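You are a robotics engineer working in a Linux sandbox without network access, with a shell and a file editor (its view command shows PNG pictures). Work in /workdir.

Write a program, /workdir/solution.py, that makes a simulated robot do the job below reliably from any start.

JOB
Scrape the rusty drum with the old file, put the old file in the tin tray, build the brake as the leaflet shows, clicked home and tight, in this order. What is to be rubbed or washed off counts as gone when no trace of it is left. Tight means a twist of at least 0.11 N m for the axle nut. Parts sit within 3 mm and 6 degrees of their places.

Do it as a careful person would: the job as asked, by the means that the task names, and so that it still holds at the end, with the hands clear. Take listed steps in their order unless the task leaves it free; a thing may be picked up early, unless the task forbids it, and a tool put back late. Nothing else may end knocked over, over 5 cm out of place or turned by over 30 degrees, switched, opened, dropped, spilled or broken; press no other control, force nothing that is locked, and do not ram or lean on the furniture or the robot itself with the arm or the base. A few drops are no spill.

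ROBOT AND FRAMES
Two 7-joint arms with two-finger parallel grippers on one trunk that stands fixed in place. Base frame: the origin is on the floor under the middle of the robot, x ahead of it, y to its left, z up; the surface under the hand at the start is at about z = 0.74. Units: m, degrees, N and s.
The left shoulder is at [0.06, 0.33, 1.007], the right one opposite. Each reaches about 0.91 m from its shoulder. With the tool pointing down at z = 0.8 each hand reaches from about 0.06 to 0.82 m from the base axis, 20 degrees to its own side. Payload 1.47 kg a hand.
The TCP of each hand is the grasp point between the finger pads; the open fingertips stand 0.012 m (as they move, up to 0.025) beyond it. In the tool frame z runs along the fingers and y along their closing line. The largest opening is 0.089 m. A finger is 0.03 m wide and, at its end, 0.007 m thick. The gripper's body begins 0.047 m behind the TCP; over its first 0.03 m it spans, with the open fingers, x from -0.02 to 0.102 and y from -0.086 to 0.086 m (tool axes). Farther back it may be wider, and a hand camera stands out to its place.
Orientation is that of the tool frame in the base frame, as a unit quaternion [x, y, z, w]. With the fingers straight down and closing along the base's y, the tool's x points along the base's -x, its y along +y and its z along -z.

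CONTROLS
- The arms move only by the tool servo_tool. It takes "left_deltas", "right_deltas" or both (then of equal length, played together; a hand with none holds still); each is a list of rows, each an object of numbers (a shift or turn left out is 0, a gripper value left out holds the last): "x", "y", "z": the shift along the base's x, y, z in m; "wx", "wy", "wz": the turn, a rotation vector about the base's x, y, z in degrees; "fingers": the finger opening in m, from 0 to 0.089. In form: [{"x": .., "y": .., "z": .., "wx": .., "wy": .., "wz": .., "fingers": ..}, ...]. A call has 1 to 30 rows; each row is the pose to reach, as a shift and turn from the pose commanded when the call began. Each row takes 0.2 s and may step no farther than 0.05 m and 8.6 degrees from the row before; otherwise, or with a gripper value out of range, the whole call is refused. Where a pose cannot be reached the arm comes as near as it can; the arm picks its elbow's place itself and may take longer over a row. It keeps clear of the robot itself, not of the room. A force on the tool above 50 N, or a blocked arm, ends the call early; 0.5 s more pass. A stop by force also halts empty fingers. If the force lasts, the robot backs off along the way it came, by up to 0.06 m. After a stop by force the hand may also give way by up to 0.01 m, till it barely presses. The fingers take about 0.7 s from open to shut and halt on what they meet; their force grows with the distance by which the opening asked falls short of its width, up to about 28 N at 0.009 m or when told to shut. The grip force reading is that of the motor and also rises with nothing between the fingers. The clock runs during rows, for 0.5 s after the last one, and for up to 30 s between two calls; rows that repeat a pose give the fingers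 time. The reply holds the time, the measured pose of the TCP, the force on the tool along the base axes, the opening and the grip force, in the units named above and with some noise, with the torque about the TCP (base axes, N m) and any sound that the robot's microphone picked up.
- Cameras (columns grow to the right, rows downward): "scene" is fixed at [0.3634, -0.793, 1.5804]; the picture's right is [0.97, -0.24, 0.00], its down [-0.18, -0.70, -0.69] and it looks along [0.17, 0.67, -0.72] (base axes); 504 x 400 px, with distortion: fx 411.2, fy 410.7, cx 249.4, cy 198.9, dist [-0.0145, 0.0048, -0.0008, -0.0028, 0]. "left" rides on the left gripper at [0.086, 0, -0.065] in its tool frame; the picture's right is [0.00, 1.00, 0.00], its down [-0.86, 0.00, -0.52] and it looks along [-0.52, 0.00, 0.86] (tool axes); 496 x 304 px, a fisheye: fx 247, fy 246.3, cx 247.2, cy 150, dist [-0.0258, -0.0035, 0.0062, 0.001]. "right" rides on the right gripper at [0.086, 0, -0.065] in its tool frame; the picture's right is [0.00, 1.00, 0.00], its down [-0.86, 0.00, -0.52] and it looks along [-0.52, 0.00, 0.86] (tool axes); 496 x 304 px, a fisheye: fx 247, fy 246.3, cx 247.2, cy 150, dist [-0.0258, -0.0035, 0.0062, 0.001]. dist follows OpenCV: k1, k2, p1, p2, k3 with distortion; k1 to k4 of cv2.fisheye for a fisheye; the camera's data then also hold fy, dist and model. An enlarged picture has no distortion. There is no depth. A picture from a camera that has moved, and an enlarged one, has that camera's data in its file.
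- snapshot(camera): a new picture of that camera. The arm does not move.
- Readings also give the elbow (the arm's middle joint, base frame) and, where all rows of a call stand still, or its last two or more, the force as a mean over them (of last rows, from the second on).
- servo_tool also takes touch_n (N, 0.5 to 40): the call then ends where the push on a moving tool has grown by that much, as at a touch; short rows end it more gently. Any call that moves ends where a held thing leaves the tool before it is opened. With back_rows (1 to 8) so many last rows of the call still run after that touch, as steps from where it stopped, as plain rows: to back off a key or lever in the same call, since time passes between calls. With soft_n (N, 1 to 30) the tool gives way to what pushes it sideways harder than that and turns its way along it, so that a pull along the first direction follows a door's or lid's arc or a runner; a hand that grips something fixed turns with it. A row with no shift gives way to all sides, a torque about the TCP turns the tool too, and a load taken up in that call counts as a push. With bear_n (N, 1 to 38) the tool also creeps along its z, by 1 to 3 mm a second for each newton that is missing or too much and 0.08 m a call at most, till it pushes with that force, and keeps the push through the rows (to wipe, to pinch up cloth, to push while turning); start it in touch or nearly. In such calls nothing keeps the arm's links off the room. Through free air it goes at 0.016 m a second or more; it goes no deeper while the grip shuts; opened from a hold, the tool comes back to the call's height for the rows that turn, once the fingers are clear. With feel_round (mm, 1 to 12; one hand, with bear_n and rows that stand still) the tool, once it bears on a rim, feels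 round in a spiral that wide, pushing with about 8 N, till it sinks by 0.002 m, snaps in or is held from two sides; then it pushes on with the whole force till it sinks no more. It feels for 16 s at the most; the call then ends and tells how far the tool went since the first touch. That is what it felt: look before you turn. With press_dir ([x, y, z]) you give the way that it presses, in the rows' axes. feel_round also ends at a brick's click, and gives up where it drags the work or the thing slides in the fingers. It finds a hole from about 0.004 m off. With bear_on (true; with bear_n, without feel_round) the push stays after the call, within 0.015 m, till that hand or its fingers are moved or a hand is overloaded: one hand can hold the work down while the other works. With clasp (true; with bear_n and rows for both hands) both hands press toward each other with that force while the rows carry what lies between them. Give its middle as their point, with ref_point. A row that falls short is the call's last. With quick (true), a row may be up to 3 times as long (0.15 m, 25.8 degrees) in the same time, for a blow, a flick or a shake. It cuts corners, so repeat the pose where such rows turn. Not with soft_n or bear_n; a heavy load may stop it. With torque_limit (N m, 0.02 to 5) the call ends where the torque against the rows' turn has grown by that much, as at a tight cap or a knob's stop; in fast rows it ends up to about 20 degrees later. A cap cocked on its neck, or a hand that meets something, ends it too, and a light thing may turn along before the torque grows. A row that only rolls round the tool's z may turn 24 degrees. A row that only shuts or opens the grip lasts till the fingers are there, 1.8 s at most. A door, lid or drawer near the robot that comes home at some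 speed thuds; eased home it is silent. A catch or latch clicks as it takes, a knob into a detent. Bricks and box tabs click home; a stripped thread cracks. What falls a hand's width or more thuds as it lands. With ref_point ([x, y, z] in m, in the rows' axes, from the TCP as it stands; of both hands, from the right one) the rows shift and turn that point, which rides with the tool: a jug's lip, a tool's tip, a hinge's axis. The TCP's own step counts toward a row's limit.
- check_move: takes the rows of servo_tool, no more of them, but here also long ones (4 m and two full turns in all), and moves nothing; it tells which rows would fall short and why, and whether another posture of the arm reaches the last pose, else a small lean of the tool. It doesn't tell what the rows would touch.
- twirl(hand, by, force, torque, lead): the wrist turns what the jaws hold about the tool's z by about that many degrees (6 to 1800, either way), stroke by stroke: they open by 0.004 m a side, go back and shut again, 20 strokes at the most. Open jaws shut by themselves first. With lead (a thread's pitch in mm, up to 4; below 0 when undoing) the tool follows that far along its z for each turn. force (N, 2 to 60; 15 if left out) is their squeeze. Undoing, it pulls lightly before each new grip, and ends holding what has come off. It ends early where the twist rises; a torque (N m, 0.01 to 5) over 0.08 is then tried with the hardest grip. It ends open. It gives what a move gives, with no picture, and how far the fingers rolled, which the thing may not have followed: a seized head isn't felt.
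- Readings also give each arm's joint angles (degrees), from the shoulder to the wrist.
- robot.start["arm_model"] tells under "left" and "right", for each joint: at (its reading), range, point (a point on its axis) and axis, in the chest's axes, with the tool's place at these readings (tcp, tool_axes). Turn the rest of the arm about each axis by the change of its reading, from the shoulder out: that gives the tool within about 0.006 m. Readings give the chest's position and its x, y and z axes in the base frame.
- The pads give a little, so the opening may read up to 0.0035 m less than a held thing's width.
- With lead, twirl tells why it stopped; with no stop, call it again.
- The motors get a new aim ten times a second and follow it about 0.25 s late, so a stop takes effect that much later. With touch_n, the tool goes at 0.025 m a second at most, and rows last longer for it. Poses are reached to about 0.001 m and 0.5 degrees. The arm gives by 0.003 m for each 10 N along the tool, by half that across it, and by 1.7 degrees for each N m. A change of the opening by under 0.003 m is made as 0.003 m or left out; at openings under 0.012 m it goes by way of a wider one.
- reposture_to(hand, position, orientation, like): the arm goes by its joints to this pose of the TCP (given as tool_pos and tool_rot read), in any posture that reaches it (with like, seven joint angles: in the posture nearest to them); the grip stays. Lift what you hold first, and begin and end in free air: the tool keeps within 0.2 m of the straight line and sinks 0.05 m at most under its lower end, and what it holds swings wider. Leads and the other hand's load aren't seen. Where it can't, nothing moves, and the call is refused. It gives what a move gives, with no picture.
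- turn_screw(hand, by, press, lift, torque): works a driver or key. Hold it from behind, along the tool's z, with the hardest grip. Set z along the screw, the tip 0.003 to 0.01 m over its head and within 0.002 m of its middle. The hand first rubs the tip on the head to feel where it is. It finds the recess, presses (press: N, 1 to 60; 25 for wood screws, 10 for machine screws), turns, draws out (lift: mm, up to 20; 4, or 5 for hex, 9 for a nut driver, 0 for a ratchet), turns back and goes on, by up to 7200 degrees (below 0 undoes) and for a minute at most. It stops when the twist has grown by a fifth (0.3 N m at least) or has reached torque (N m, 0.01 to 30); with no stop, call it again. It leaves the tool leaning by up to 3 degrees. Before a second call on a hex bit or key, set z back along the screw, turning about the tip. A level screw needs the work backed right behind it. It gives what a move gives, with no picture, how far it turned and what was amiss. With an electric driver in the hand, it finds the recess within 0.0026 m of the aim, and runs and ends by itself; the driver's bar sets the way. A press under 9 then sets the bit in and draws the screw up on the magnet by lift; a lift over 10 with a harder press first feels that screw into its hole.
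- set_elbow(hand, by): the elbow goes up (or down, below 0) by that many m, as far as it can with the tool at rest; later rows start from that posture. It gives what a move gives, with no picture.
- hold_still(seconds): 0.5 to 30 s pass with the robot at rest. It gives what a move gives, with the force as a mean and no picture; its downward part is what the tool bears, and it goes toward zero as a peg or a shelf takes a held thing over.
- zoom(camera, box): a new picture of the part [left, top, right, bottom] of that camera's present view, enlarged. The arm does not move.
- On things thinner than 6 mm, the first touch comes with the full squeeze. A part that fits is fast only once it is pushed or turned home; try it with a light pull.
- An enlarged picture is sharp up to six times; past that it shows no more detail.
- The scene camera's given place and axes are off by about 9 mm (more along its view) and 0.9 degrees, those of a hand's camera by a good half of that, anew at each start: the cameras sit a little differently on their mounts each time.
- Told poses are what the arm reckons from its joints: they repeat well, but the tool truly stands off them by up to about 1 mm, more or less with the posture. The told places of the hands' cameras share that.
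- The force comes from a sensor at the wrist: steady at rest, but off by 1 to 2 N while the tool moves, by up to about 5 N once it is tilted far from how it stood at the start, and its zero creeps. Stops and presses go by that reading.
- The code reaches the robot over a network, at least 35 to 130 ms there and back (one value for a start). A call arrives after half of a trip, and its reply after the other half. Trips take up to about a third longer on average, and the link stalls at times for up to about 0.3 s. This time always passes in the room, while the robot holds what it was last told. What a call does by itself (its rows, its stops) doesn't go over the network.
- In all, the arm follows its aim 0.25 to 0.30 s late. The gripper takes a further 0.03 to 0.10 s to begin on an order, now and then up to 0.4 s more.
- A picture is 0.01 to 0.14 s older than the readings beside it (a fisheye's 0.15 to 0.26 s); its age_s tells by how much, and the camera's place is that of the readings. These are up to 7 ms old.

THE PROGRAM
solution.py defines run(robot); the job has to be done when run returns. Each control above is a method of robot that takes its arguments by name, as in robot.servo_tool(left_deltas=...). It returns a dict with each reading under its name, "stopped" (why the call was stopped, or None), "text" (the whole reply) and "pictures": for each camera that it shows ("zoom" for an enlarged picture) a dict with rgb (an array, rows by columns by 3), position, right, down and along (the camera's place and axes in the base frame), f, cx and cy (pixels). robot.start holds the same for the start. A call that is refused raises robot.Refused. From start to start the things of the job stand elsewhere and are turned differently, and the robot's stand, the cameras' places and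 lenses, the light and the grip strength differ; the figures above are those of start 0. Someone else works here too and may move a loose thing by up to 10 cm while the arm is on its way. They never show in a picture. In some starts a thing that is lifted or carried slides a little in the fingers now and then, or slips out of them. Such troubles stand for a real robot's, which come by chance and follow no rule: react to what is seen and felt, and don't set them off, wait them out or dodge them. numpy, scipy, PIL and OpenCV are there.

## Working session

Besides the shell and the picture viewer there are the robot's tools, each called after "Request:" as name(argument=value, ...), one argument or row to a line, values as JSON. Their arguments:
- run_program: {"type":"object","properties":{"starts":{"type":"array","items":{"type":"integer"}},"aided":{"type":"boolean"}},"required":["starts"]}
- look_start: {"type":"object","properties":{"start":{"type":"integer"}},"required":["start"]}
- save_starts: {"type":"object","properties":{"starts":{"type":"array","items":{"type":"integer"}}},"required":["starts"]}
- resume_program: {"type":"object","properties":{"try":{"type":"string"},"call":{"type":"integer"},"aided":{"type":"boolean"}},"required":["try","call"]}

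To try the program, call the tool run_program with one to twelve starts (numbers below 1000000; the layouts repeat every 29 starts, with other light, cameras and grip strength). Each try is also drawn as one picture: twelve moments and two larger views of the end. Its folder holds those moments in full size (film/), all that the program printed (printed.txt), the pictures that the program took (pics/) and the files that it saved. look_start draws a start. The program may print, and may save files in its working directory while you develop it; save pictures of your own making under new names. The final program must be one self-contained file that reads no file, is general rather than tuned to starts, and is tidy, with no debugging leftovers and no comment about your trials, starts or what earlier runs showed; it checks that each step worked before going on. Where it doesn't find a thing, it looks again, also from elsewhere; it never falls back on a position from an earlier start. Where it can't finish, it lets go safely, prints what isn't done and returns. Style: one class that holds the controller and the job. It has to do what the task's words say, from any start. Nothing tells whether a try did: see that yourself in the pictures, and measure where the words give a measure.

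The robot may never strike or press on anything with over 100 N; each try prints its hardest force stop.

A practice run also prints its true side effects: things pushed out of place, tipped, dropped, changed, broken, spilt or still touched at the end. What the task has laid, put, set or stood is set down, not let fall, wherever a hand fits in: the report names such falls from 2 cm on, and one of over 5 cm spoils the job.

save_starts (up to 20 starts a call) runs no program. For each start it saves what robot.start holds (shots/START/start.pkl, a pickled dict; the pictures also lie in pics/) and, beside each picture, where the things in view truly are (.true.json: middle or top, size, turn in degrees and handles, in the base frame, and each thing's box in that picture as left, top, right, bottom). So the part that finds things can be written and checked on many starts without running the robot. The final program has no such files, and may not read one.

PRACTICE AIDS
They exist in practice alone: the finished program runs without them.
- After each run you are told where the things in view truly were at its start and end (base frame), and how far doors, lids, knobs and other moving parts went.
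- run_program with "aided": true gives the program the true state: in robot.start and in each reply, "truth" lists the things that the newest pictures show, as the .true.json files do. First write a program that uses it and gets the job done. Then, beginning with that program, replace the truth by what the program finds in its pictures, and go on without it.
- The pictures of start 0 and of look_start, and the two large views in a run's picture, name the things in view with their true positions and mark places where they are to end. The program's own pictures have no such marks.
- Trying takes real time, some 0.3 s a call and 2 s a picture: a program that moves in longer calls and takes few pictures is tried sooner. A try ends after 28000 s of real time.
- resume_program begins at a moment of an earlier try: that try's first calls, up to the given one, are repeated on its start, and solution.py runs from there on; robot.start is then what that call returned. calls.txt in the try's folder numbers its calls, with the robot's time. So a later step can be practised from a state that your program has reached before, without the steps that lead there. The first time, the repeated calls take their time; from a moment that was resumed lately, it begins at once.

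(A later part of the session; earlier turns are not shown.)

```bash
cd /workdir; cat src/50_robot.py src/60_handling.py
```

```text
class Trouble(Exception):
    """A step did not work."""


class BrakeJob:
    """Controller for both arms, and the job."""

    def __init__(self, robot):
        self.robot, self.state = robot, robot.start
        chest = frame(self.state["chest axes"][2], self.state["chest axes"][0],
                      1000 * np.array(self.state["chest position"]))
        self.arm = {hand: make_arm(robot.start["arm_model"][hand], chest) for hand in ("left", "right")}
        self.lens = {hand: robot.start["pictures"][hand] for hand in self.arm}
        self.mount = dict.fromkeys(self.arm, MOUNT)
        self.aim = {hand: self.tool(hand) for hand in self.arm}
        self.load = dict.fromkeys(self.arm)
        self.shapes = make_shapes()
        self.grasps = cache(lambda kind: make_grasps(kind, self.shapes[kind]))
        self.things = []
        self.table, self.board = 740.0, None
        self.sounds = []

    # ------------------------------------------------------------ readings

    def tool(self, hand):
        pose = shift(1000 * np.array(self.state[hand + "_tool_pos"]))
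        pose[:3, :3] = Rotation.from_quat(self.state[hand + "_tool_rot"]).as_matrix()
        return pose

    def width(self, hand):
        return 1000 * self.state[hand + "_grip_width"]

    def force(self, hand):
        return np.array(self.state[hand + "_contact_force"])

    def joints(self, hand):
        return np.array(self.state[hand + "_joint angles"])

    def call(self, control, **arguments):
        """Runs a control that gives readings; tells why it stopped, if it did."""
        self.state = getattr(self.robot, control)(**arguments)
        return self.state["stopped"]

    def rest(self, seconds=0.5):
        self.call("hold_still", seconds=seconds)

    # ------------------------------------------------------------ moving

    def follow(self, paths, opening=None, **options):
        """Plays a list of poses for each hand in paths, going on from the poses last aimed at."""
        length = max(map(len, paths.values()))
        for first in range(0, length, 30):
            rows = {}
            for hand, path in paths.items():
                aim, rows[hand + "_deltas"] = self.aim[hand], []
                for pose in path[first:first + 30]:
                    row = dict(zip(("x", "y", "z", "wx", "wy", "wz"),
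                                   np.r_[(pose - aim)[:3, 3] / 1000, twist(aim, pose)].tolist()))
                    rows[hand + "_deltas"].append(row if opening is None else dict(row, fingers=opening / 1000))
                    self.aim[hand] = pose
            stopped = self.call("servo_tool", **rows, **options)
            if stopped or "bear_n" in options:
                self.aim.update({hand: self.tool(hand) for hand in paths})
            if stopped:
                return stopped
        return None

    def move(self, hand, goal, step=45, opening=None, **options):
        """Straight move of a free hand, measured from where it truly stands."""
        self.aim[hand] = self.tool(hand)
        return self.follow({hand: between(self.aim[hand], goal, step) + [goal]}, opening, **options)

    def align(self, hand, goal, step=30):
        """Straight move that is repeated till the hand stands exactly."""
        for _ in range(3):
            if self.move(hand, goal, step, **({"touch_n": 12} if step < 10 else {})):
                raise Trouble("the hand met something on its way")
            if norm((self.tool(hand) - goal)[:3, 3]) < 0.3 and norm(twist(self.tool(hand), goal)) < 0.3:
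                return

    def rise(self, hand, height, step=20):
        return self.follow({hand: between(self.aim[hand], lifted(self.aim[hand], height), step)})

    def fingers(self, hand, opening):
        return self.follow({hand: [self.aim[hand]]}, opening)

    def press(self, hand, force, seconds=1.2, **options):
        """Pushes straight down with this force."""
        return self.follow({hand: [self.aim[hand]] * round(seconds / 0.2)}, bear_n=force, press_dir=[0, 0, -1],
                           **options)

    def ground(self, points):
        """Height of the table, or of the parts board, under each point."""
        height = np.full(points.shape[:-1], self.table)
        if self.board is not None:
            height[(np.abs(apply(inv(self.board), points)[..., :2]) < BOARD[:2] / 2).all(-1)] += BOARD[2]
        return height

    def obstacles(self, *but):
        """Surface points of all that is known to stand about."""
        skins = [apply(thing["pose"], self.shapes[thing["kind"]]["skin"]) for thing in self.things
                 if not any(thing is other for other in (*but, *self.load.values()))]
        return np.vstack([np.zeros((0, 3))] + skins)

    def room(self, tool, boxes, points, limit=16, grace=0):
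        """Free distance round boxes that ride with the tool."""
        corners = apply(tool, corners_of(boxes))
        points = points[points[:, 2] > corners[:, 2].min() - limit]
        return min((corners[:, 2] - self.ground(corners)).min() + grace,
                   box_distance(boxes, apply(inv(tool), points), limit))

    def bulk(self, hand):
        """The hand and its load as boxes."""
        boxes, thing = hand_boxes(round(self.width(hand))), self.load[hand]
        if thing is None:
            return boxes
        skin = apply(thing["held"], self.shapes[thing["kind"]]["skin"])
        return np.concatenate([boxes, [[skin.min(0), skin.max(0)]]])

    def raised(self, hand, pose, level):
        """A pose at least this high, near the given one, with its joint angles."""
        inward = unit((self.arm[hand]["shoulder"] - pose[:3, 3]) * [1, 1, 0])
        for pull in (0, 25, 50, 90, -50, -100) if pose[2, 3] < level else (0,):
            above = shift(pull * inward) @ lifted(pose, max(level - pose[2, 3], 0))
            if (joints := posture(self.arm[hand], above, 6)) is not None:
                return above, joints
        return None, None

    def travel(self, hand, goal):
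        """Takes the hand through free air to the goal, as low as is safe."""
        arm, start, boxes, points = self.arm[hand], self.tool(hand), self.bulk(hand), self.obstacles()
        clear = min(14, self.room(start, boxes, points) - 0.5, self.room(goal, boxes, points) - 0.5)

        def free(poses):
            return all(self.room(pose, boxes, points) > clear for pose in poses)

        if norm(twist(start, goal)) < 12 and norm((goal - start)[:3, 3]) < 90 and free(between(start, goal, 8, 3)):
            return self.align(hand, goal, 45)
        for level in self.table + np.array([0, 90, 130, 170, 210, 260, 320]):
            up, begin = (start, self.joints(hand)) if start[2, 3] >= level else self.raised(hand, start, level)
            down, end = self.raised(hand, goal, level)
            if up is None or down is None or not free(between(start, up, 8) + between(down, goal, 8)):
                continue
            steps = np.linspace(begin, end, 3 + int(np.abs(end - begin) @ [4, 4, 2, 3, 2, 2, 1] / 6))
            if not free(forward(arm, joints)[0] for joints in steps[1:-1]):
                continue
            if up is not start and self.move(hand, up):
                raise Trouble("the hand was stopped as it rose")
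            try:
                stopped = self.call("reposture_to", hand=hand, position=(down[:3, 3] / 1000).tolist(),
                                    orientation=Rotation.from_matrix(down[:3, :3]).as_quat().tolist(),
                                    like=end.tolist())
            except self.robot.Refused:
                start = self.tool(hand)
                continue
            self.aim[hand] = self.tool(hand)
            if stopped or (level > goal[2, 3] and self.move(hand, goal)):
                raise Trouble("the hand was stopped on its way")
            return None
        raise Trouble("there is no free way for the " + hand + " hand")

    def park(self, hand):
        side = np.sign(self.arm[hand]["shoulder"][1])
        home = placed(downward(20 * side), self.arm[hand]["shoulder"] + (280, 150 * side, 60))
        if norm((self.tool(hand) - home)[:3, 3]) > 20:
            self.travel(hand, home)

    # ------------------------------------------------------------ looking

    def picture(self, hand, centre, radius):
        """An enlarged view, from where the hand stands, of the ball with this centre and radius."""
        self.rest()
        lens, tool = self.lens[hand], self.tool(hand)
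        ray = apply(inv(tool @ self.mount[hand]), centre)
        middle = np.radians(angle(ray, Z)) * lens["f"] * unit(ray[:2]) + (lens["cx"], lens["cy"])
        half = np.clip(lens["f"] * np.arctan(radius / norm(ray)), 30, 140)
        middle = np.clip(middle, half, np.array(lens["rgb"].shape[1::-1]) - half)
        shot = self.robot.zoom(camera=hand, box=np.r_[middle - half, middle + half].tolist())["pictures"]["zoom"]
        return dict(rgb=shot["rgb"], pose=tool @ self.mount[hand], f=shot["f"], c=np.array([shot["cx"], shot["cy"]]),
                    hand=hand, tool=tool, fingers=hand_boxes(round(self.width(hand)))[:8])

    def viewpoints(self, hand, centre, distance, radius, count, apart):
        """Hand poses from which the camera sees a place from sides that lie so many degrees apart."""
        arm, points, boxes = self.arm[hand], self.obstacles(), self.bulk(hand)
        spot = MOUNT[:3, 3] + distance * turn(-np.clip(55 * radius / distance, 17, 30) * Y)[:3, 2]
        outward = heading(centre - arm["shoulder"])
        tools = np.array([placed(downward(outward + yaw, pitch, roll), centre) @ shift(-spot) for yaw, pitch, roll
                          in grid(np.arange(-135, 136, 45), (-12, 2, 17, 32, 47, 60), (-22, 0, 22))])
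        eyes = unit(tools[:, :3] @ MOUNT[:, 3] - centre)
        cost = 0.5 * strain(arm, tools) + (angle(eyes, Z) / (0.8 * apart)) ** 2
        aside = points[(points[:, 2] > centre[2] + 25) & (norm(points - centre) < distance)] - centre
        cost += [5 * (radius < 90 and (norm(np.cross(aside, eye)) < 14).any()) for eye in eyes]
        chosen, last = [], self.tool(hand)
        while len(chosen) < count:
            order = cost + np.array([norm(twist(last, tool)) for tool in tools]) / 250
            for i in np.argsort(order)[:np.isfinite(order).sum()]:
                if self.room(tools[i], boxes, points) > 15 and posture(arm, tools[i]) is not None:
                    break
                cost[i] = np.inf
            else:
                break
            chosen.append(last := tools[i])
            cost += 12 * np.maximum(1 - angle(eyes, eyes[i]) / apart, 0) ** 2
        return chosen

    def views(self, hand, centre, radius, count=2, apart=48):
        found = []
        if radius > 90 and self.width(hand) < WIDE - 3:
            self.fingers(hand, WIDE)
        for tool in self.viewpoints(hand, centre, np.interp(radius, (70, 115, 250), (165, 250, 440)), radius, count, apart):
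            self.travel(hand, tool)
            found.append(self.picture(hand, centre, radius))
        return found

    # ------------------------------------------------------------ choosing grasps

    def options(self, hand, kind, pose, points, spare):
        """For a part at this pose: each grasp's least cost, and a function that works a grasp out."""
        arm, grasps = self.arm[hand], self.grasps(kind)
        tools = (pose @ SPINS[kind])[None] @ grasps["tool"][:, None]
        points = points[norm(points - pose[:3, 3]) < 330]
        boxes = hand_boxes(opened(grasps["width"], spare))
        corners = corners_of(boxes).T
        tips = (tools[..., :3, :3] @ corners[:, :8] + tools[..., :3, 3:]).swapaxes(-1, -2)
        fair = ((tips[..., 2] - self.ground(tips)).min(-1) > 1) & (angle(tools[..., :3, 2], -Z) < 66)
        fair &= (tools[..., 2, :3] @ corners).min(-1) + tools[..., 2, 3] > self.table + 1
        costs = np.where(fair, strain(arm, tools), np.inf)

        @cache
        def work_out(index):
            best = np.inf, None
            for spin in np.argsort(costs[index]):
                tool, cost = tools[index, spin], costs[index, spin]
                if cost >= best[0]:
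                    break
                room = self.room(tool, boxes, points, 4, 3)
                cost += 0.12 * max(4 - room, 0) ** 2
                if room > 0.8 and cost < best[0] and np.isfinite(strain(arm, lifted(tool, 25))) \
                        and all(self.room(lifted(tool, h), boxes, points, 1) > 0.8 for h in (0, 8, 20, 40)) \
                        and posture(arm, tool) is not None:
                    best = cost, tool
            return best

        return costs.min(1), work_out

    def cheapest(self, kind, *ends, patience=600):
        """The grasp that suits all these options best: cost, index and a tool pose for each."""
        own = self.grasps(kind)["cost"]
        least, best = own + sum(bound for bound, _ in ends), (np.inf, None, None)
        for index in np.argsort(least)[:patience]:
            if least[index] >= best[0] - 0.05:
                break
            cost, tools = own[index], []
            for _, work_out in ends:
                if cost < best[0]:
                    more, tool = work_out(index)
                    cost, tools = cost + more, tools + [tool]
            if cost < best[0]:
                best = cost, index, tools
        return best

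    # ------------------------------------------------------------ handling parts

    def span(self, thing, pose=None):
        """Lowest and highest level of a thing."""
        heights = apply(thing["pose"] if pose is None else pose, self.shapes[thing["kind"]]["skin"])[:, 2]
        return heights.min(), heights.max()

    def holds(self, hand):
        thing = self.load[hand]
        return thing is not None and abs(self.width(hand) - thing["width"] + 0.5) < 3

    def close_on(self, hand, thing, index, tool):
        """Shuts the fingers on a thing that was planned to be taken with this grasp and tool pose."""
        grasps = self.grasps(thing["kind"])
        self.fingers(hand, 0)
        off = apply(inv(self.tool(hand)), tool[:3, 3]) * [1, 0, 1]
        thing.update(held=shift(off) @ inv(grasps["tool"][index]), width=grasps["width"], grasp=index)
        self.load[hand] = thing

    def let_go(self, hand, spare=5):
        thing, self.load[hand] = self.load[hand], None
        thing["pose"] = self.tool(hand) @ thing["held"]
        self.fingers(hand, opened(thing["width"], spare))

    def pick(self, hand, thing, index, tool):
        width = self.grasps(thing["kind"])["width"]
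        height = max(20, self.span(thing)[1] + 10 - apply(tool, corners_of(hand_boxes(width)[:1]))[:, 2].min())
        self.fingers(hand, opened(width))
        self.travel(hand, lifted(tool, height))
        self.align(hand, lifted(tool, height))
        self.move(hand, tool, touch_n=4)
        self.close_on(hand, thing, index, tool)
        self.rise(hand, 30)

    def meeting(self, tools):
        """Where in the air a part is best passed between hands that hold it with these grasps."""
        left, right = tools["left"][:3, 2], tools["right"][:3, 2]
        across = unit(right - left) if norm(right - left) > 0.1 else tools["left"][:3, 0]
        own = inv(frame(across, left + right + 0.01 * tools["left"][:3, 0]))
        poses = np.array([shift(x, y, self.table + 250) @ turn(yaw * Z) @ turn(tilt * Y) @ frame(Y, -Z) @ own
                          for x, y, yaw, tilt in grid((420, 500), (-60, 0, 60), (-40, -20, 0, 20, 40),
                                                      np.arange(-180, 180, 20))])
        cost = sum(strain(self.arm[hand], poses @ tool) for hand, tool in tools.items())
        for i in np.argsort(cost)[:12]:
            if np.isfinite(cost[i]) and all(posture(self.arm[hand], drawn_back(poses[i] @ tool, back)) is not None
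                                            for hand, tool in tools.items() for back in (0, 60)):
                return cost[i], poses[i]
        return np.inf, None

    def ranked(self, kind, end, count=60):
        """The best grasps under these options, as (cost, index, tool pose)."""
        own, (bound, work_out), found = self.grasps(kind)["cost"], end, []
        for index in np.argsort(own + bound)[:min(6 * count, np.isfinite(bound).sum())]:
            cost, tool = work_out(index)
            if tool is not None:
                found.append((cost + own[index], index, tool))
        return sorted(found, key=lambda option: option[0])[:count]

    def passing(self, kind, giver, gives, takes):
        """The cheapest pair of ranked grasps that lets the giver pass a part to the other hand."""
        grasps, best = self.grasps(kind), (np.inf, None, None, None)
        wide = opened(grasps["width"])
        for give, take in sorted(((g, t) for g in gives for t in takes), key=lambda p: p[0][0] + p[1][0]):
            cost = give[0] + take[0]
            if cost + 2.5 > best[0]:
                break
            a, b = grasps["tool"][give[1]], grasps["tool"][take[1]]
            if all(hands_apart(drawn_back(a, out_a), wide, drawn_back(b, out_b), wide) > 4
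                   for out_a, out_b in ((0, 0), (0, 20), (20, 0), (0, 50), (50, 0))):
                more, pose = self.meeting({giver: a, OTHER[giver]: b})
                if cost + more < best[0]:
                    best = cost + more, give, take, pose
        return best

    def hand_over(self, giver, index, pose):
        """Passes the giver's load, held at this pose, to the other hand, which takes it with this grasp."""
        taker, thing = OTHER[giver], self.load[giver]
        grasps = self.grasps(thing["kind"])
        tool = pose @ grasps["tool"][index]
        self.travel(giver, pose @ inv(thing["held"]))
        self.align(giver, pose @ inv(thing["held"]))
        self.fingers(taker, opened(grasps["width"]))
        self.travel(taker, drawn_back(tool, 130))
        self.align(taker, drawn_back(tool, 30))
        self.move(taker, tool, touch_n=3)
        self.load[giver], width = None, thing["width"]
        self.close_on(taker, thing, index, tool)
        self.fingers(giver, opened(width))
        self.follow({giver: between(self.aim[giver], drawn_back(self.aim[giver], 110), 20)})
        self.park(giver)

    def stages(self, thing):
        """Ways to set a part down for a new grip: cost, pose at which it is let go, pose in which it comes to rest."""
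        tilt, kind = angle(thing["pose"][:3, 2], Z), thing["kind"]
        ways = [(0, 0, 0)]
        if tilt > 45:
            ways = [(12, tilt, tilt)] if kind == "spring" else \
                [(0, 0, 0), (0.6, 20, 0), (0.6, -20, 0), (7, 90, 90), (7.5, 105, 90), (12, tilt, tilt)]
            ways += [(1.5, 40, 0), (1.5, -40, 0)] * (kind in ("bearing", "retainer", "nut"))
        spots = self.plate[:3, 3] + grid(np.arange(-200, 151, 10), np.arange(125, 481, 10), [0])
        spots[:, 2] = self.ground(spots)
        shoulder, others = self.arm["left"]["shoulder"], KDTree(self.obstacles(thing)[::2, :2])
        awkward = ((norm((spots - shoulder)[:, :2]) - 510) / 90) ** 2
        inward = heading(shoulder - spots.mean(0))
        for cost, release, rest in ways:
            for yaw in (0, 60, -60) if kind != "shoe" else range(0, 360, 45):
                poses = [turn((inward + yaw) * Z) @ turn(a * Y) for a in (release, rest)]
                skins = [apply(pose, self.shapes[kind]["skin"]) for pose in poses]
                bases = [np.r_[skin[:, :2].mean(0), skin[:, 2].min()] for skin in skins]
                footprint = np.unique(np.round((skins[1] - bases[1])[:, :2] / 8), axis=0) * 8
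                free = others.query(spots[:, None, :2] + footprint, distance_upper_bound=60)[0].min(1).clip(1, 60)
                rating = np.where(free > 11, awkward + 40 / free, np.inf)
                if np.isfinite(rating.min()):
                    yield (cost + 0.3 * rating.min(),
                           *(shift(spots[rating.argmin()] - base) @ pose for base, pose in zip(bases, poses)))
```

```bash
cd /workdir; cat tools/harness.py; echo -------; cat tools/dev.py; echo -------; cat tools/sim.py; echo ------; cat tools/build.sh; echo -----; cat tools/truth.py; echo; echo ------; cat m17.py; echo ------; cat tools/show.py
```

```text
# ================= DEV HARNESS (not part of the final program) =================
import pickle, traceback, time
np.set_printoptions(precision=1, suppress=True, linewidth=190)
ARM0 = {'left': {'at': [86.88, -32.02, -47.3, 107.95, -23.08, 94.51, -137.68], 'range': [[-175.0, 175.0], [-116.0, 118.0], [-175.0, 175.0], [-3.0, 181.0], [-175.0, 175.0], [-95.0, 178.0], [-175.0, 175.0]], 'point': [[0.06, 0.33, 0.0], [0.06, 0.33, 0.0], [0.0516, 0.4851, 0.2484], [0.0917, 0.4571, 0.2673], [0.3602, 0.2534, 0.3661], [0.3602, 0.2534, 0.3661], [0.4166, 0.2022, 0.2692]], 'axis': [[0.0, 0.0, -1.0], [0.9985, 0.0543, 0.0], [0.0288, -0.5294, -0.8479], [0.6432, 0.6591, -0.3897], [-0.7368, 0.6713, -0.0808], [0.6734, 0.7392, 0.0011], [-0.0024, 0.0007, 1.0]], 'tcp': [0.417, 0.2021, 0.1194], 'tool_axes': [[-1.0, 0.0003, -0.0024], [0.0003, 1.0, -0.0007], [0.0024, -0.0007, -1.0]]}, 'right': {'at': [56.77, -24.31, -19.02, 109.67, -7.73, 93.42, -141.1], 'range': [[-175.0, 175.0], [-116.0, 118.0], [-175.0, 175.0], [-3.0, 181.0], [-175.0, 175.0], [-95.0, 178.0], [-175.0, 175.0]], 'point': [[0.06, -0.33, 0.0], [0.06, -0.33, 0.0], [-0.0061, -0.4309, 0.267], [0.033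, -0.4024, 0.2874], [0.3021, -0.1989, 0.3846], [0.3021, -0.1989, 0.3846], [0.3613, -0.1512, 0.2876]], 'axis': [[0.0, 0.0, 1.0], [-0.8364, 0.548, 0.0], [-0.2257, -0.3444, 0.9113], [-0.6281, 0.7665, 0.1342], [0.7772, 0.6264, 0.0598], [-0.6275, 0.7786, -0.0001], [0.0001, 0.0, -1.0]], 'tcp': [0.3614, -0.1512, 0.1378], 'tool_axes': [[-1.0, 0.0005, -0.0001], [0.0005, 1.0, 0.0], [0.0001, 0.0, -1.0]]}}
LOG = []; TRUTH = {}


class Proxy:
    def __init__(s, robot):
        s.r = robot; s.Refused = robot.Refused; s.start = dict(robot.start); s.n = 0; s.truth = robot.start.get('truth')
        s.start.setdefault('arm_model', ARM0)
        if 'left' not in s.start.get('pictures', {}):
            lens = dict(f=247.0, fy=246.3, cx=247.2, cy=150.0, rgb=np.zeros((304, 496, 3), np.uint8), dist=[-0.0258, -0.0035, 0.0062, 0.001], model='fisheye')
            s.start['pictures'] = dict(left=lens, right=lens)
        if 'left_tool_pos' not in s.start:
            s.start.update({k: v for k, v in robot.hold_still(seconds=0.5).items() if k != 'pictures'})

    def __getattr__(s, name):
        def call(**kw):
            s.n += 1
            try: r = getattr(s.r, name)(**kw)
            except s.Refused as e:
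                print('   #%d REFUSED %s: %s' % (s.n, name, e), flush=True); raise
            s.truth = r.get('truth') or s.truth
            for t in r.get('truth') or []: TRUTH[t['name'], tuple(t.get('centre', t.get('top')))] = t
            if name not in ('zoom', 'snapshot'):
                t = [l[:170] for l in r['text'].split('\n') if l and not l.startswith(('left_', 'right_', 'chest', 'time', 'left joints', 'right joints', 'truth'))]
                t = [l for l in t if 'changed by as much as was asked' not in l and not l.startswith('stops so far') and 'mean' not in l[:40]]
                if t: print('   #%d t%.0f %s:' % (s.n, r.get('time', 0), name), ' | '.join(t), flush=True)
            return r
        return call


def keep(j, view, tag, **more):
    LOG.append(dict(view={k: view[k] for k in ('rgb', 'pose', 'f', 'c', 'hand', 'tool', 'fingers')}, tag=tag, n=j.robot.n, tools={h: j.tool(h) for h in j.arm}, widths={h: j.width(h) for h in j.arm}, **more)); return view


def say(j, h, tag, goal=None):
    t = j.tool(h)
    print('#%d t%.0f %s %s' % (j.robot.n, j.state['time'], tag, h), t[:3, 3] if goal is None else ('off', (t - goal)[:3, 3], twist(goal, t)), 'F', j.force(h), 'T', j.state[h + '_wrist_torque'], 'w %.1f' % j.width(h), flush=True)


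def run(robot):
    j = BrakeJob(Proxy(robot))
    try: main(j)
    except Exception: traceback.print_exc()
    finally: pickle.dump(dict(log=LOG, things=[{k: v for k, v in t.items()} for t in j.things], mount=j.mount, truth=list(TRUTH.values())), open('log.pkl', 'wb'))

-------
import sys, glob, pickle, time, json
import numpy as np, cv2
from scipy.spatial.transform import Rotation
np.set_printoptions(precision=2,suppress=True,linewidth=170)
exec(compile(''.join(open(f).read() for f in sorted(glob.glob('/workdir/src/[0-8]*.py'))),'SRC','exec'))
sys.path.insert(0,'/workdir/tools')
from mont import mont
import geo
def asview(p):
    T=np.eye(4); T[:3,:3]=geo.axes(p); T[:3,3]=np.array(p['position'])*1e3
    return dict(rgb=p['rgb'],pose=T,f=p['f'],c=np.array([p['cx'],p['cy']]),tool=shift(0,0,9000),fingers=hand_boxes(89)[:8])
def overlay(view,items,scale=1.5,gamma=0.75):
    a=cv2.resize(np.ascontiguousarray(view['rgb'][...,::-1]),None,fx=scale,fy=scale,interpolation=cv2.INTER_CUBIC); a=(255*(a/255.)**gamma).astype(np.uint8)
    for k,(shape,pose) in enumerate(items):
        e=showing(shape,pose,view)
        for u,v in (project(view,apply(pose,e[:,:3]))+0.5)*scale-0.5:
            cv2.circle(a,(int(u*16),int(v*16)),18,[(0,255,0),(255,0,255),(255,255,0)][k%3],-1,cv2.LINE_AA,4)
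    return a
def load(run):
    d=pickle.load(open(glob.glob(f'/workdir/runs/{run}_*/log.pkl')[0],'rb'))
    for e in d['log']:
        if 'tool' not in e['view']: e['view'].update(tool=e['tools']['left'],fingers=hand_boxes(round(e['widths']['left']))[:8],hand='left')
    return d
def ray(v,px): return v['pose'][:3,3], unit(v['pose'][:3,:3]@np.r_[(np.array(px,float)-v['c'])/v['f'],1])
def tri(*obs):
    A=np.zeros((3,3)); b=np.zeros(3); rs=[ray(v,p) for v,p in obs]
    for o,d in rs: M=np.eye(3)-np.outer(d,d); A+=M; b+=M@o
    p=np.linalg.solve(A,b); return p,[round(float(norm(np.cross(p-o,d))),2) for o,d in rs]
def onz(v,px,z):
    o,d=ray(v,px); return o+d*(z-o[2])/d[2]
def ortho(v,pose,half,res=0.1,z=0):
    "view resampled on the pose's z plane; picture right = pose y reversed, up = pose x"
    a=np.arange(-half,half,res); g=grid(-a,-a,[z]).reshape(len(a),len(a),3)
    return sample(v['rgb'],project(v,apply(pose,g))).astype(np.uint8)
def save(ims,cols,name='a',gamma=0.75):
    h=max(a.shape[0] for a in ims); w=max(a.shape[1] for a in ims); out=np.zeros((h*-(-len(ims)//cols),w*cols,3),np.uint8)
    for k,a in enumerate(ims): out[k//cols*h:k//cols*h+a.shape[0],k%cols*w:k%cols*w+a.shape[1]]=a
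    cv2.imwrite(f'/workdir/view/{name}.png',(255*(out/255.)**gamma).astype(np.uint8)); print(out.shape)
-------
"kinematic stand-in for the robot: catches coding and planning errors before a real try"
import sys, pickle, numpy as np
from scipy.spatial.transform import Rotation
g={'__name__':'sol'}; exec(compile(open('/workdir/solution.py').read(),'/workdir/solution.py','exec'),g); globals().update({k:v for k,v in g.items() if not k.startswith('__')})
class Sim:
    class Refused(Exception): pass
    def __init__(s,n):
        s.start=pickle.load(open(f'/workdir/shots/{n}/start.pkl','rb')); s.st={k:v for k,v in s.start.items() if k not in('pictures','arm_model')}; s.st['text']=''
        s.arm={h:make_arm(s.start['arm_model'][h],shift(0,0,1007)) for h in('left','right')}
    def get(s,h):
        T=shift(1000*np.array(s.st[h+'_tool_pos'])); T[:3,:3]=Rotation.from_quat(s.st[h+'_tool_rot']).as_matrix(); return T
    def put(s,h,T):
        s.st[h+'_tool_pos']=(T[:3,3]/1000).tolist(); s.st[h+'_tool_rot']=Rotation.from_matrix(T[:3,:3]).as_quat().tolist(); q=posture(s.arm[h],T,0)
        if q is None: print('SIM: unreachable',h,T[:3,3])
        else: s.st[h+'_joint angles']=q.tolist()
    def servo_tool(s,**kw):
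        for h in s.arm:
            rows=kw.get(h+'_deltas')
            if rows:
                assert len(rows)<=30; T=s.get(h); last=T
                for r in rows:
                    N=placed(turn([r.get(k,0) for k in('wx','wy','wz')])@T,T[:3,3]+1000*np.array([r.get(k,0) for k in 'xyz']))
                    assert norm((N-last)[:3,3])<50 and norm(twist(last,N))<8.6,'row too long'; last=N
                    if 'fingers' in r: s.st[h+'_grip_width']=r['fingers']
                s.put(h,last); s.st['time']+=0.2*len(rows)+0.5
        return dict(s.st)
    def reposture_to(s,hand,position,orientation,like):
        T=shift(1000*np.array(position)); T[:3,:3]=Rotation.from_quat(orientation).as_matrix(); s.put(hand,T); s.st['time']+=3; return dict(s.st)
    def hold_still(s,seconds): s.st['time']+=seconds; return dict(s.st)
    def twirl(s,**kw): return dict(s.st)
    def check_move(s,**kw): return dict(s.st)
    def zoom(s,camera,box): return dict(pictures=dict(zoom=dict(rgb=np.zeros((496,496,3),np.uint8),f=800,cx=248,cy=248)))
_c=BrakeJob.close_on
def _close(j,hand,thing,*a,**k):
    _c(j,hand,thing,*a,**k); j.robot.r.st[hand+'_grip_width']=j.state[hand+'_grip_width']=thing['width']/1000
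BrakeJob.close_on=_close
import os; os.chdir('/tmp'); run(Sim(int(sys.argv[1]) if len(sys.argv)>1 else 0))
------
#!/bin/bash
# build.sh [dev script]: concatenates src into solution.py (with the dev harness if a script is given)
cd /workdir
if [ -n "$1" ]; then cat src/[0-8]*.py tools/harness.py $1 > solution.py; else cat src/[0-9]*.py > solution.py; fi
python3 -m py_compile solution.py && wc -l solution.py
-----
import json,sys
def truth(s):
    out=[]
    for c in ('scene','left','right'):
        for t in json.load(open(f'/workdir/shots/{s}/pics/000_{c}.true.json'))['things']:
            k=t.get('centre',t.get('top'))
            if not any(o['name']==t['name'] and o.get('centre',o.get('top'))==k for o in out): out.append(t)
    return sorted(out,key=lambda t:t['name'])
if __name__=='__main__':
    import collections
    by=collections.defaultdict(list)
    for s in range(20):
        for t in truth(s): by[t['name']].append((s,t))
    for n,l in by.items():
        if n=='tray': continue
        print('==',n,{tuple(t['size']) for s,t in l})
        print('; '.join('%d:%.2f,%.2f,%.3f y%d t%d'%(s,*t['centre'],t['yaw'],t['tilt']) for s,t in l))

------
# plate places from the start pictures (undistorted), to aim the data collection
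exec(open('tools/dev.py').read())
def pinhole(p):
    K=np.array([[p['f'],0,p['cx']],[0,p['fy'],p['cy']],[0,0,1]]); N=np.array([[260,0,400],[0,260,220],[0,0,1.]])
    m=cv2.fisheye.initUndistortRectifyMap(K,np.array(p['dist'],float),np.eye(3),N,(800,440),cv2.CV_32FC1)
    v=asview(p); v.update(rgb=cv2.remap(p['rgb'],*m,cv2.INTER_LINEAR),f=260,c=np.array([400,220.])); return v
S=make_shapes(); ims=[]; out={}
for s in range(20):
    st=pickle.load(open(f'shots/{s}/start.pkl','rb')); vs=[pinhole(st['pictures'][h]) for h in('left','right')]
    p=search(S['plate'],[shift(600,0,800)],grid(spaced(-130,130,4),spaced(-140,140,4),[0]),vs,slack=6,count=1)[0]; out[s]=p[:2,3].round().tolist()
    ims.append(overlay(vs[0],[(S['plate'],p)],0.6)[:,80:400,::-1])
print(out); save(ims,5,gamma=1)
------
"show.py RUN idx,idx.. [cols] [scale]: logged views"
exec(open('/workdir/tools/dev.py').read())
d=load(sys.argv[1]); L=d['log']
if len(sys.argv)<3:
    for i,e in enumerate(L): print(i,e['tag'],e['n'],end='; ')
    sys.exit()
idx=[int(a) for a in sys.argv[2].split(',')] if '-' not in sys.argv[2] else range(int(sys.argv[2].split('-')[0]),int(sys.argv[2].split('-')[1])+1)
cols=int(sys.argv[3]) if len(sys.argv)>3 else 3; sc=float(sys.argv[4]) if len(sys.argv)>4 else 1
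S=make_shapes(); ims=[]
for i in idx:
    e=L[i]; a=overlay(e['view'],[(S[k],p) for k,p in e.get('over',[])] if len(sys.argv)>5 else [],sc)
    cv2.putText(a,'%d %s'%(i,e['tag']),(4,14),0,0.5,(0,255,255),1); ims.append(a)
h=max(a.shape[0] for a in ims); w=max(a.shape[1] for a in ims); out=np.zeros((h*-(-len(ims)//cols),w*cols,3),np.uint8)
for k,a in enumerate(ims): out[k//cols*h:k//cols*h+a.shape[0],k%cols*w:k%cols*w+a.shape[1]]=a
cv2.imwrite('/workdir/view/a.png',out); print(out.shape)
```

```bash
cd /workdir; cat w0.py; echo -------; cat e13.py; echo ------
```

```text
P0={'shoe': [[-0.01439, -0.9999, 0.0, 520.67234], [0.9999, -0.01439, 0.0, 63.22829], [0.0, 0.0, 1.0, 739.72868], [0.0, 0.0, 0.0, 1.0]], 'cylinder': [[0.03228, 0.25978, -0.96513, 381.82762], [-0.00615, 0.96566, 0.25972, 226.20356], [0.99946, -0.00245, 0.03277, 750.03164], [0.0, 0.0, 0.0, 1.0]], 'coil': [[1.0, 0.0, 0.0, 382.9], [0.0, 1.0, 0.0, 384.8], [0.0, 0.0, 1.0, 746.8], [0.0, 0.0, 0.0, 1.0]], 'spring': [[-0.00949, 0.99907, 0.04204, 625.58516], [-0.06859, -0.04259, 0.99674, 375.79636], [0.9976, 0.00658, 0.06893, 757.33516], [0.0, 0.0, 0.0, 1.0]], 'spring2': [[0.83218, 0.55413, 0.02016, 607.60276], [0.55446, -0.83118, -0.04135, 474.3464], [-0.00616, 0.04559, -0.99894, 745.07235], [0.0, 0.0, 0.0, 1.0]], 'spacer': [[1.0, 0.0, 0.0, 554.89283], [0.0, 1.0, 0.0, 305.49385], [0.0, 0.0, 1.0, 772.23317], [0.0, 0.0, 0.0, 1.0]], 'cap': [[0.99469, 0.1025, -0.00956, 541.55972], [-0.10101, 0.95386, -0.28274, 196.99481], [-0.01986, 0.28221, 0.95915, 764.18659], [0.0, 0.0, 0.0, 1.0]], 'bearing': [[1.0, 0.0, 0.0, 719.9], [0.0, 1.0, 0.0, 141.0], [0.0, 0.0, 1.0, 745.8], [0.0, 0.0, 0.0, 1.0]], 'nut': [[0.99692, 0.07838, 0.0, 702.02389], [-0.07838, 0.99692, 0.0, 71.89988], [0.0, 0.0, 1.0, 745.75443], [0.0, 0.0, 0.0, 1.0]],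 'shoe2': [[0.98769, 0.15643, 0.0, 807.71408], [-0.15643, 0.98769, 0.0, 420.5732], [0.0, 0.0, 1.0, 739.8], [0.0, 0.0, 0.0, 1.0]], 'bearing2': [[1.0, 0.0, 0.0, 748.9], [0.0, 1.0, 0.0, 273.6], [0.0, 0.0, 1.0, 757.8], [0.0, 0.0, 0.0, 1.0]], 'retainer': [[1.0, 0.0, 0.0, 818.9], [0.0, 1.0, 0.0, 184.6], [0.0, 0.0, 1.0, 743.8], [0.0, 0.0, 0.0, 1.0]]}

PLATE=dict(left=shift(614,-60.8,799.3),right=shift(613.2,-60.2,798.7))
def world0(j):
    for h,d in dict(left=(0.3,-3.4,-2.1,-0.73,-0.27,0.55),right=(2.45,3.83,4.45,-0.15,0.01,0.23)).items(): j.mount[h]=nudged(MOUNT,np.array(d))
    T={k:dict(kind=k.rstrip('2'),pose=np.array(v)) for k,v in P0.items()}; T['plate']=dict(kind='plate',pose=PLATE['left']); T['drum']=dict(kind='drum',pose=shift(646,-298,813)@turn(180*X))
    j.plate=PLATE['left']; j.table=739.8; j.board=shift(595,324,739.8); T['board']=dict(kind='board',pose=j.board); T['retainer2']=dict(kind='retainer',pose=shift(634.6,89.2,743.8)); T['file']=dict(kind='file',pose=shift(381.9,27.6,751.8)@turn(93*Z)); T['tray']=dict(kind='tray',pose=shift(452,-317,740)@turn(-91*Z)); j.things=list(T.values()); return T

def refit(j,h,th,tag,r=None,n=2,level=False,span=8,**kw):
    sh=j.shapes[th['kind']]; c=apply(th['pose'],sh['skin']).mean(0); r=r or norm(apply(th['pose'],sh['skin'])-c).max()+12
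    vs=[keep(j,v,tag) for v in j.views(h,c,r,n)]; old=th['pose']
    if level: old=frame(Z,old[:3,0],old[:3,3])
    yaws=(-12,-6,0,6,12) if th['kind'] in('cylinder','spring','shoe','nut') else (0,)
    if th['kind'] in('spring','shoe'): yaws=(-6,-4,-2,0,2,4,6)
    H=search(sh,[turn(y*Z,c)@old for y in yaws],grid(spaced(-span,span,1),spaced(-span,span,1),(-1.5,0,1.5)),vs,count=3,slack=1.2)
    H=[fit(sh,p,vs,spread=(3,3,3,1e-3,1e-3,10) if level else (3,3,3,6,6,6)) for p in H]; S=[support(sh,p,vs) for p in H]; k=np.argmax([(s-0.4).sum() for s in S])
    th['pose']=H[k]; print('   refit',tag,th['pose'][:3,3],(th['pose']-old)[:3,3],twist(old,th['pose']),'support %.2f'%S[k].mean(),flush=True)
    for e in LOG[-len(vs):]: e['over']=[(th['kind'],th['pose'])]
def shot(j,h,tag,r=40,c=None):
    th=j.load[h]
    if c is None: c=apply(j.tool(h)@th['held'],j.shapes[th['kind']]['skin']).mean(0)
    return keep(j,j.picture(h,c,r),tag,held=None if th is None else th['held'],kind=None if th is None else th['kind'],over=[('plate',PLATE[h])]+([] if th is None else [(th['kind'],j.tool(h)@th['held'])]))
def direct(j,h,th,goal):
    k=th['kind']; pts=j.obstacles(th)
    c,i,(a,b)=j.cheapest(k,j.options(h,k,th['pose'],pts,9),j.options(h,k,goal,pts,5)); print('PLAN',k,round(c,2),j.grasps(k)['tool'][i][:3,3],[(round(angle(x[:3,2],-Z)),round(heading(x[:3,0]))) for x in (a,b)],flush=True)
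    j.pick(h,th,i,a); say(j,h,'picked '+k); return b
def push(j,h,n,sec=1.6,slope=0.25,**kw):
    d=unit(-Z+slope*unit((j.arm[h]['shoulder']-j.tool(h)[:3,3])*[1,1,0]))
    return j.follow({h:[j.aim[h]]*round(sec/0.2)},bear_n=n,press_dir=d.tolist(),**kw)
def unload(j,h):
    for _ in range(4):
        f=j.force(h)-j.zero
        if norm(f)<1.5: break
        j.follow({h:[shift(f*[0.12,0.12,0.3])@j.aim[h]]*3})
def insert(j,h,b,above,r=40,feel=4,forces=(6,12,18),pull=True,slopes=(0.25,)):
    th=j.load[h]; k=th['kind']; b=b@inv(j.grasps(k)['tool'][th['grasp']])@inv(th['held'])
    j.travel(h,lifted(b,above+12)); j.align(h,lifted(b,above)); shot(j,h,k+' hover',r); j.zero=j.force(h); print('zero',j.zero)
    j.move(h,lifted(b,-3),touch_n=3); say(j,h,'touch',b)
    if (j.tool(h)-b)[2,3]>2 and feel:
        push(j,h,5); say(j,h,'press 5',b)
    if (j.tool(h)-b)[2,3]>2 and feel:
        j.press(h,10,0.4,feel_round=feel); say(j,h,'felt',b)
    for slope in slopes:
        for n in forces: push(j,h,n,slope=slope); say(j,h,'press %g slope %g'%(n,slope),b)
        j.move(h,j.tool(h)); unload(j,h); say(j,h,'unloaded',b)
    if pull:
        j.move(h,lifted(j.tool(h),5),step=1,touch_n=5); say(j,h,'pull',b); j.move(h,lifted(b,-2),touch_n=8); push(j,h,forces[-1]); say(j,h,'back',b); j.move(h,j.tool(h)); unload(j,h)
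    j.let_go(h); th['pose']=b@th['held']; j.rise(h,above+20)
def restage(j,h,th):
    k=th['kind']; pts=j.obstacles(th); a=j.options(h,k,th['pose'],pts,9); best=(np.inf,); t0=time.time()
    for cost,rel,rest in sorted(j.stages(th),key=lambda s:s[0]):
        if cost+1>best[0]: break
        c,i,tools=j.cheapest(k,a,j.options(h,k,rel,pts,5))
        if cost+c<best[0]: best=(cost+c,i,tools,rel,rest)
    c,i,(a,b),rel,rest=best
    print('STAGE',k,round(c,2),'tilt',angle(rel[:3,2],Z),rel[:3,3],j.grasps(k)['tool'][i][:3,3],[(round(angle(x[:3,2],-Z)),round(heading(x[:3,0]))) for x in (a,b)],'cpu %.1f'%(time.time()-t0),flush=True)
    j.pick(h,th,i,a); say(j,h,'picked'); b=b@inv(j.grasps(k)['tool'][i])@inv(th['held']); j.travel(h,lifted(b,25)); shot(j,h,k+' held'); j.move(h,lifted(b,-3),touch_n=2); say(j,h,'down',b); j.let_go(h,9); j.rise(h,40)
    th['pose']=rest; refit(j,h,th,k+' staged',level=angle(rest[:3,2],Z)<1)
def poke(j,h,p,n=36,opening=0,yaw=None,tag="poke",pitch=0):
    "presses with the fingertips on the point p"
    yaw=heading(p-j.arm[h]['shoulder']) if yaw is None else yaw; b=placed(downward(yaw,pitch),p)@shift(0,0,-fingertip(opening))
    j.fingers(h,opening); j.travel(h,lifted(b,30)); j.align(h,lifted(b,6)); j.zero=j.force(h); j.move(h,lifted(b,-4),touch_n=3); say(j,h,tag+' touch',b)
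    for f in (8,16,24,30,n): push(j,h,f,slope=0.23); say(j,h,tag+' %d'%f,b)
    push(j,h,8,sec=2.4,slope=0.23); say(j,h,tag+' 8',b); j.move(h,lifted(b,30))
def take(j,h,th,goal):
    for k in range(3):
        b=direct(j,h,th,goal)
        if j.holds(h): return b
        j.load[h]=None; j.fingers(h,20); j.rise(h,40); refit(j,h,th,'again',level=True,span=14)
def relay(j,th,goal,giver='left'):
    k=th['kind']; pts=j.obstacles(th); o=OTHER[giver]; t0=time.time()
    gives=j.ranked(k,j.options(giver,k,th['pose'],pts,9)); takes=j.ranked(k,j.options(o,k,goal,pts,5))
    c,give,tk,pose=j.passing(k,giver,gives,takes); g=j.grasps(k)['tool']
    print('RELAY',round(c,2),len(gives),len(takes),g[give[1]][:3,3],g[give[1]][:3,2],g[tk[1]][:3,3],g[tk[1]][:3,2],pose[:3,3],[(round(angle((pose@g[x[1]])[:3,2],-Z)),round(heading((pose@g[x[1]])[:3,2]))) for x in (give,tk)],'cpu %.1f'%(time.time()-t0),flush=True)
    j.pick(giver,th,give[1],give[2]); say(j,giver,'picked'); shot(j,giver,k+' held',70)
    j.hand_over(giver,tk[1],pose); say(j,o,'taken'); shot(j,o,k+' taken',70); return tk[2]
-------
def main(j):
    T=world0(j); h='left'; P=PLATE[h]=shift(613.6,-60.6,799.9); PLATE['right']=shift(612.8,-60.0,799.3)
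    T['cylinder']['pose']=P@shift(66,0,18); T['shoe']['pose']=P@turn(90*Z); T['shoe2']['pose']=shift(493.9,81.6,739.8)@turn(-53*Z)@shift(-58.3,0,0)
    T['spring']['pose']=np.array([[-0.0029, 0.999, 0.0455, 626.1066], [-0.0374, -0.0456, 0.9983, 375.6078], [0.9993, 0.0012, 0.0375, 757.2661], [0.0, 0.0, 0.0, 1.0]]); T['spring2']['pose']=np.array([[0.8325, 0.5526, 0.0392, 608.1495], [0.5538, -0.832, -0.034, 473.4647], [0.0138, 0.05, -0.9987, 747.2342], [0.0, 0.0, 0.0, 1.0]])
    poke(j,h,apply(P,(66,0,29)),yaw=-60,pitch=8)
    refit(j,h,T['shoe2'],'shoe2',level=True)
    insert(j,h,take(j,h,T['shoe2'],P@turn(-90*Z)),30,90,forces=(12,),pull=False); refit(j,h,T['shoe2'],'shoe2 in',n=2)
    b=relay(j,T['spring'],PLATE['right']@shift(40,0,22)); j.rest()
    print({k:T[k]['pose'].round(4).tolist() for k in ('shoe2',)},T['spring']['held'].round(4).tolist(),T['spring']['grasp'],b.round(4).tolist())
------
```

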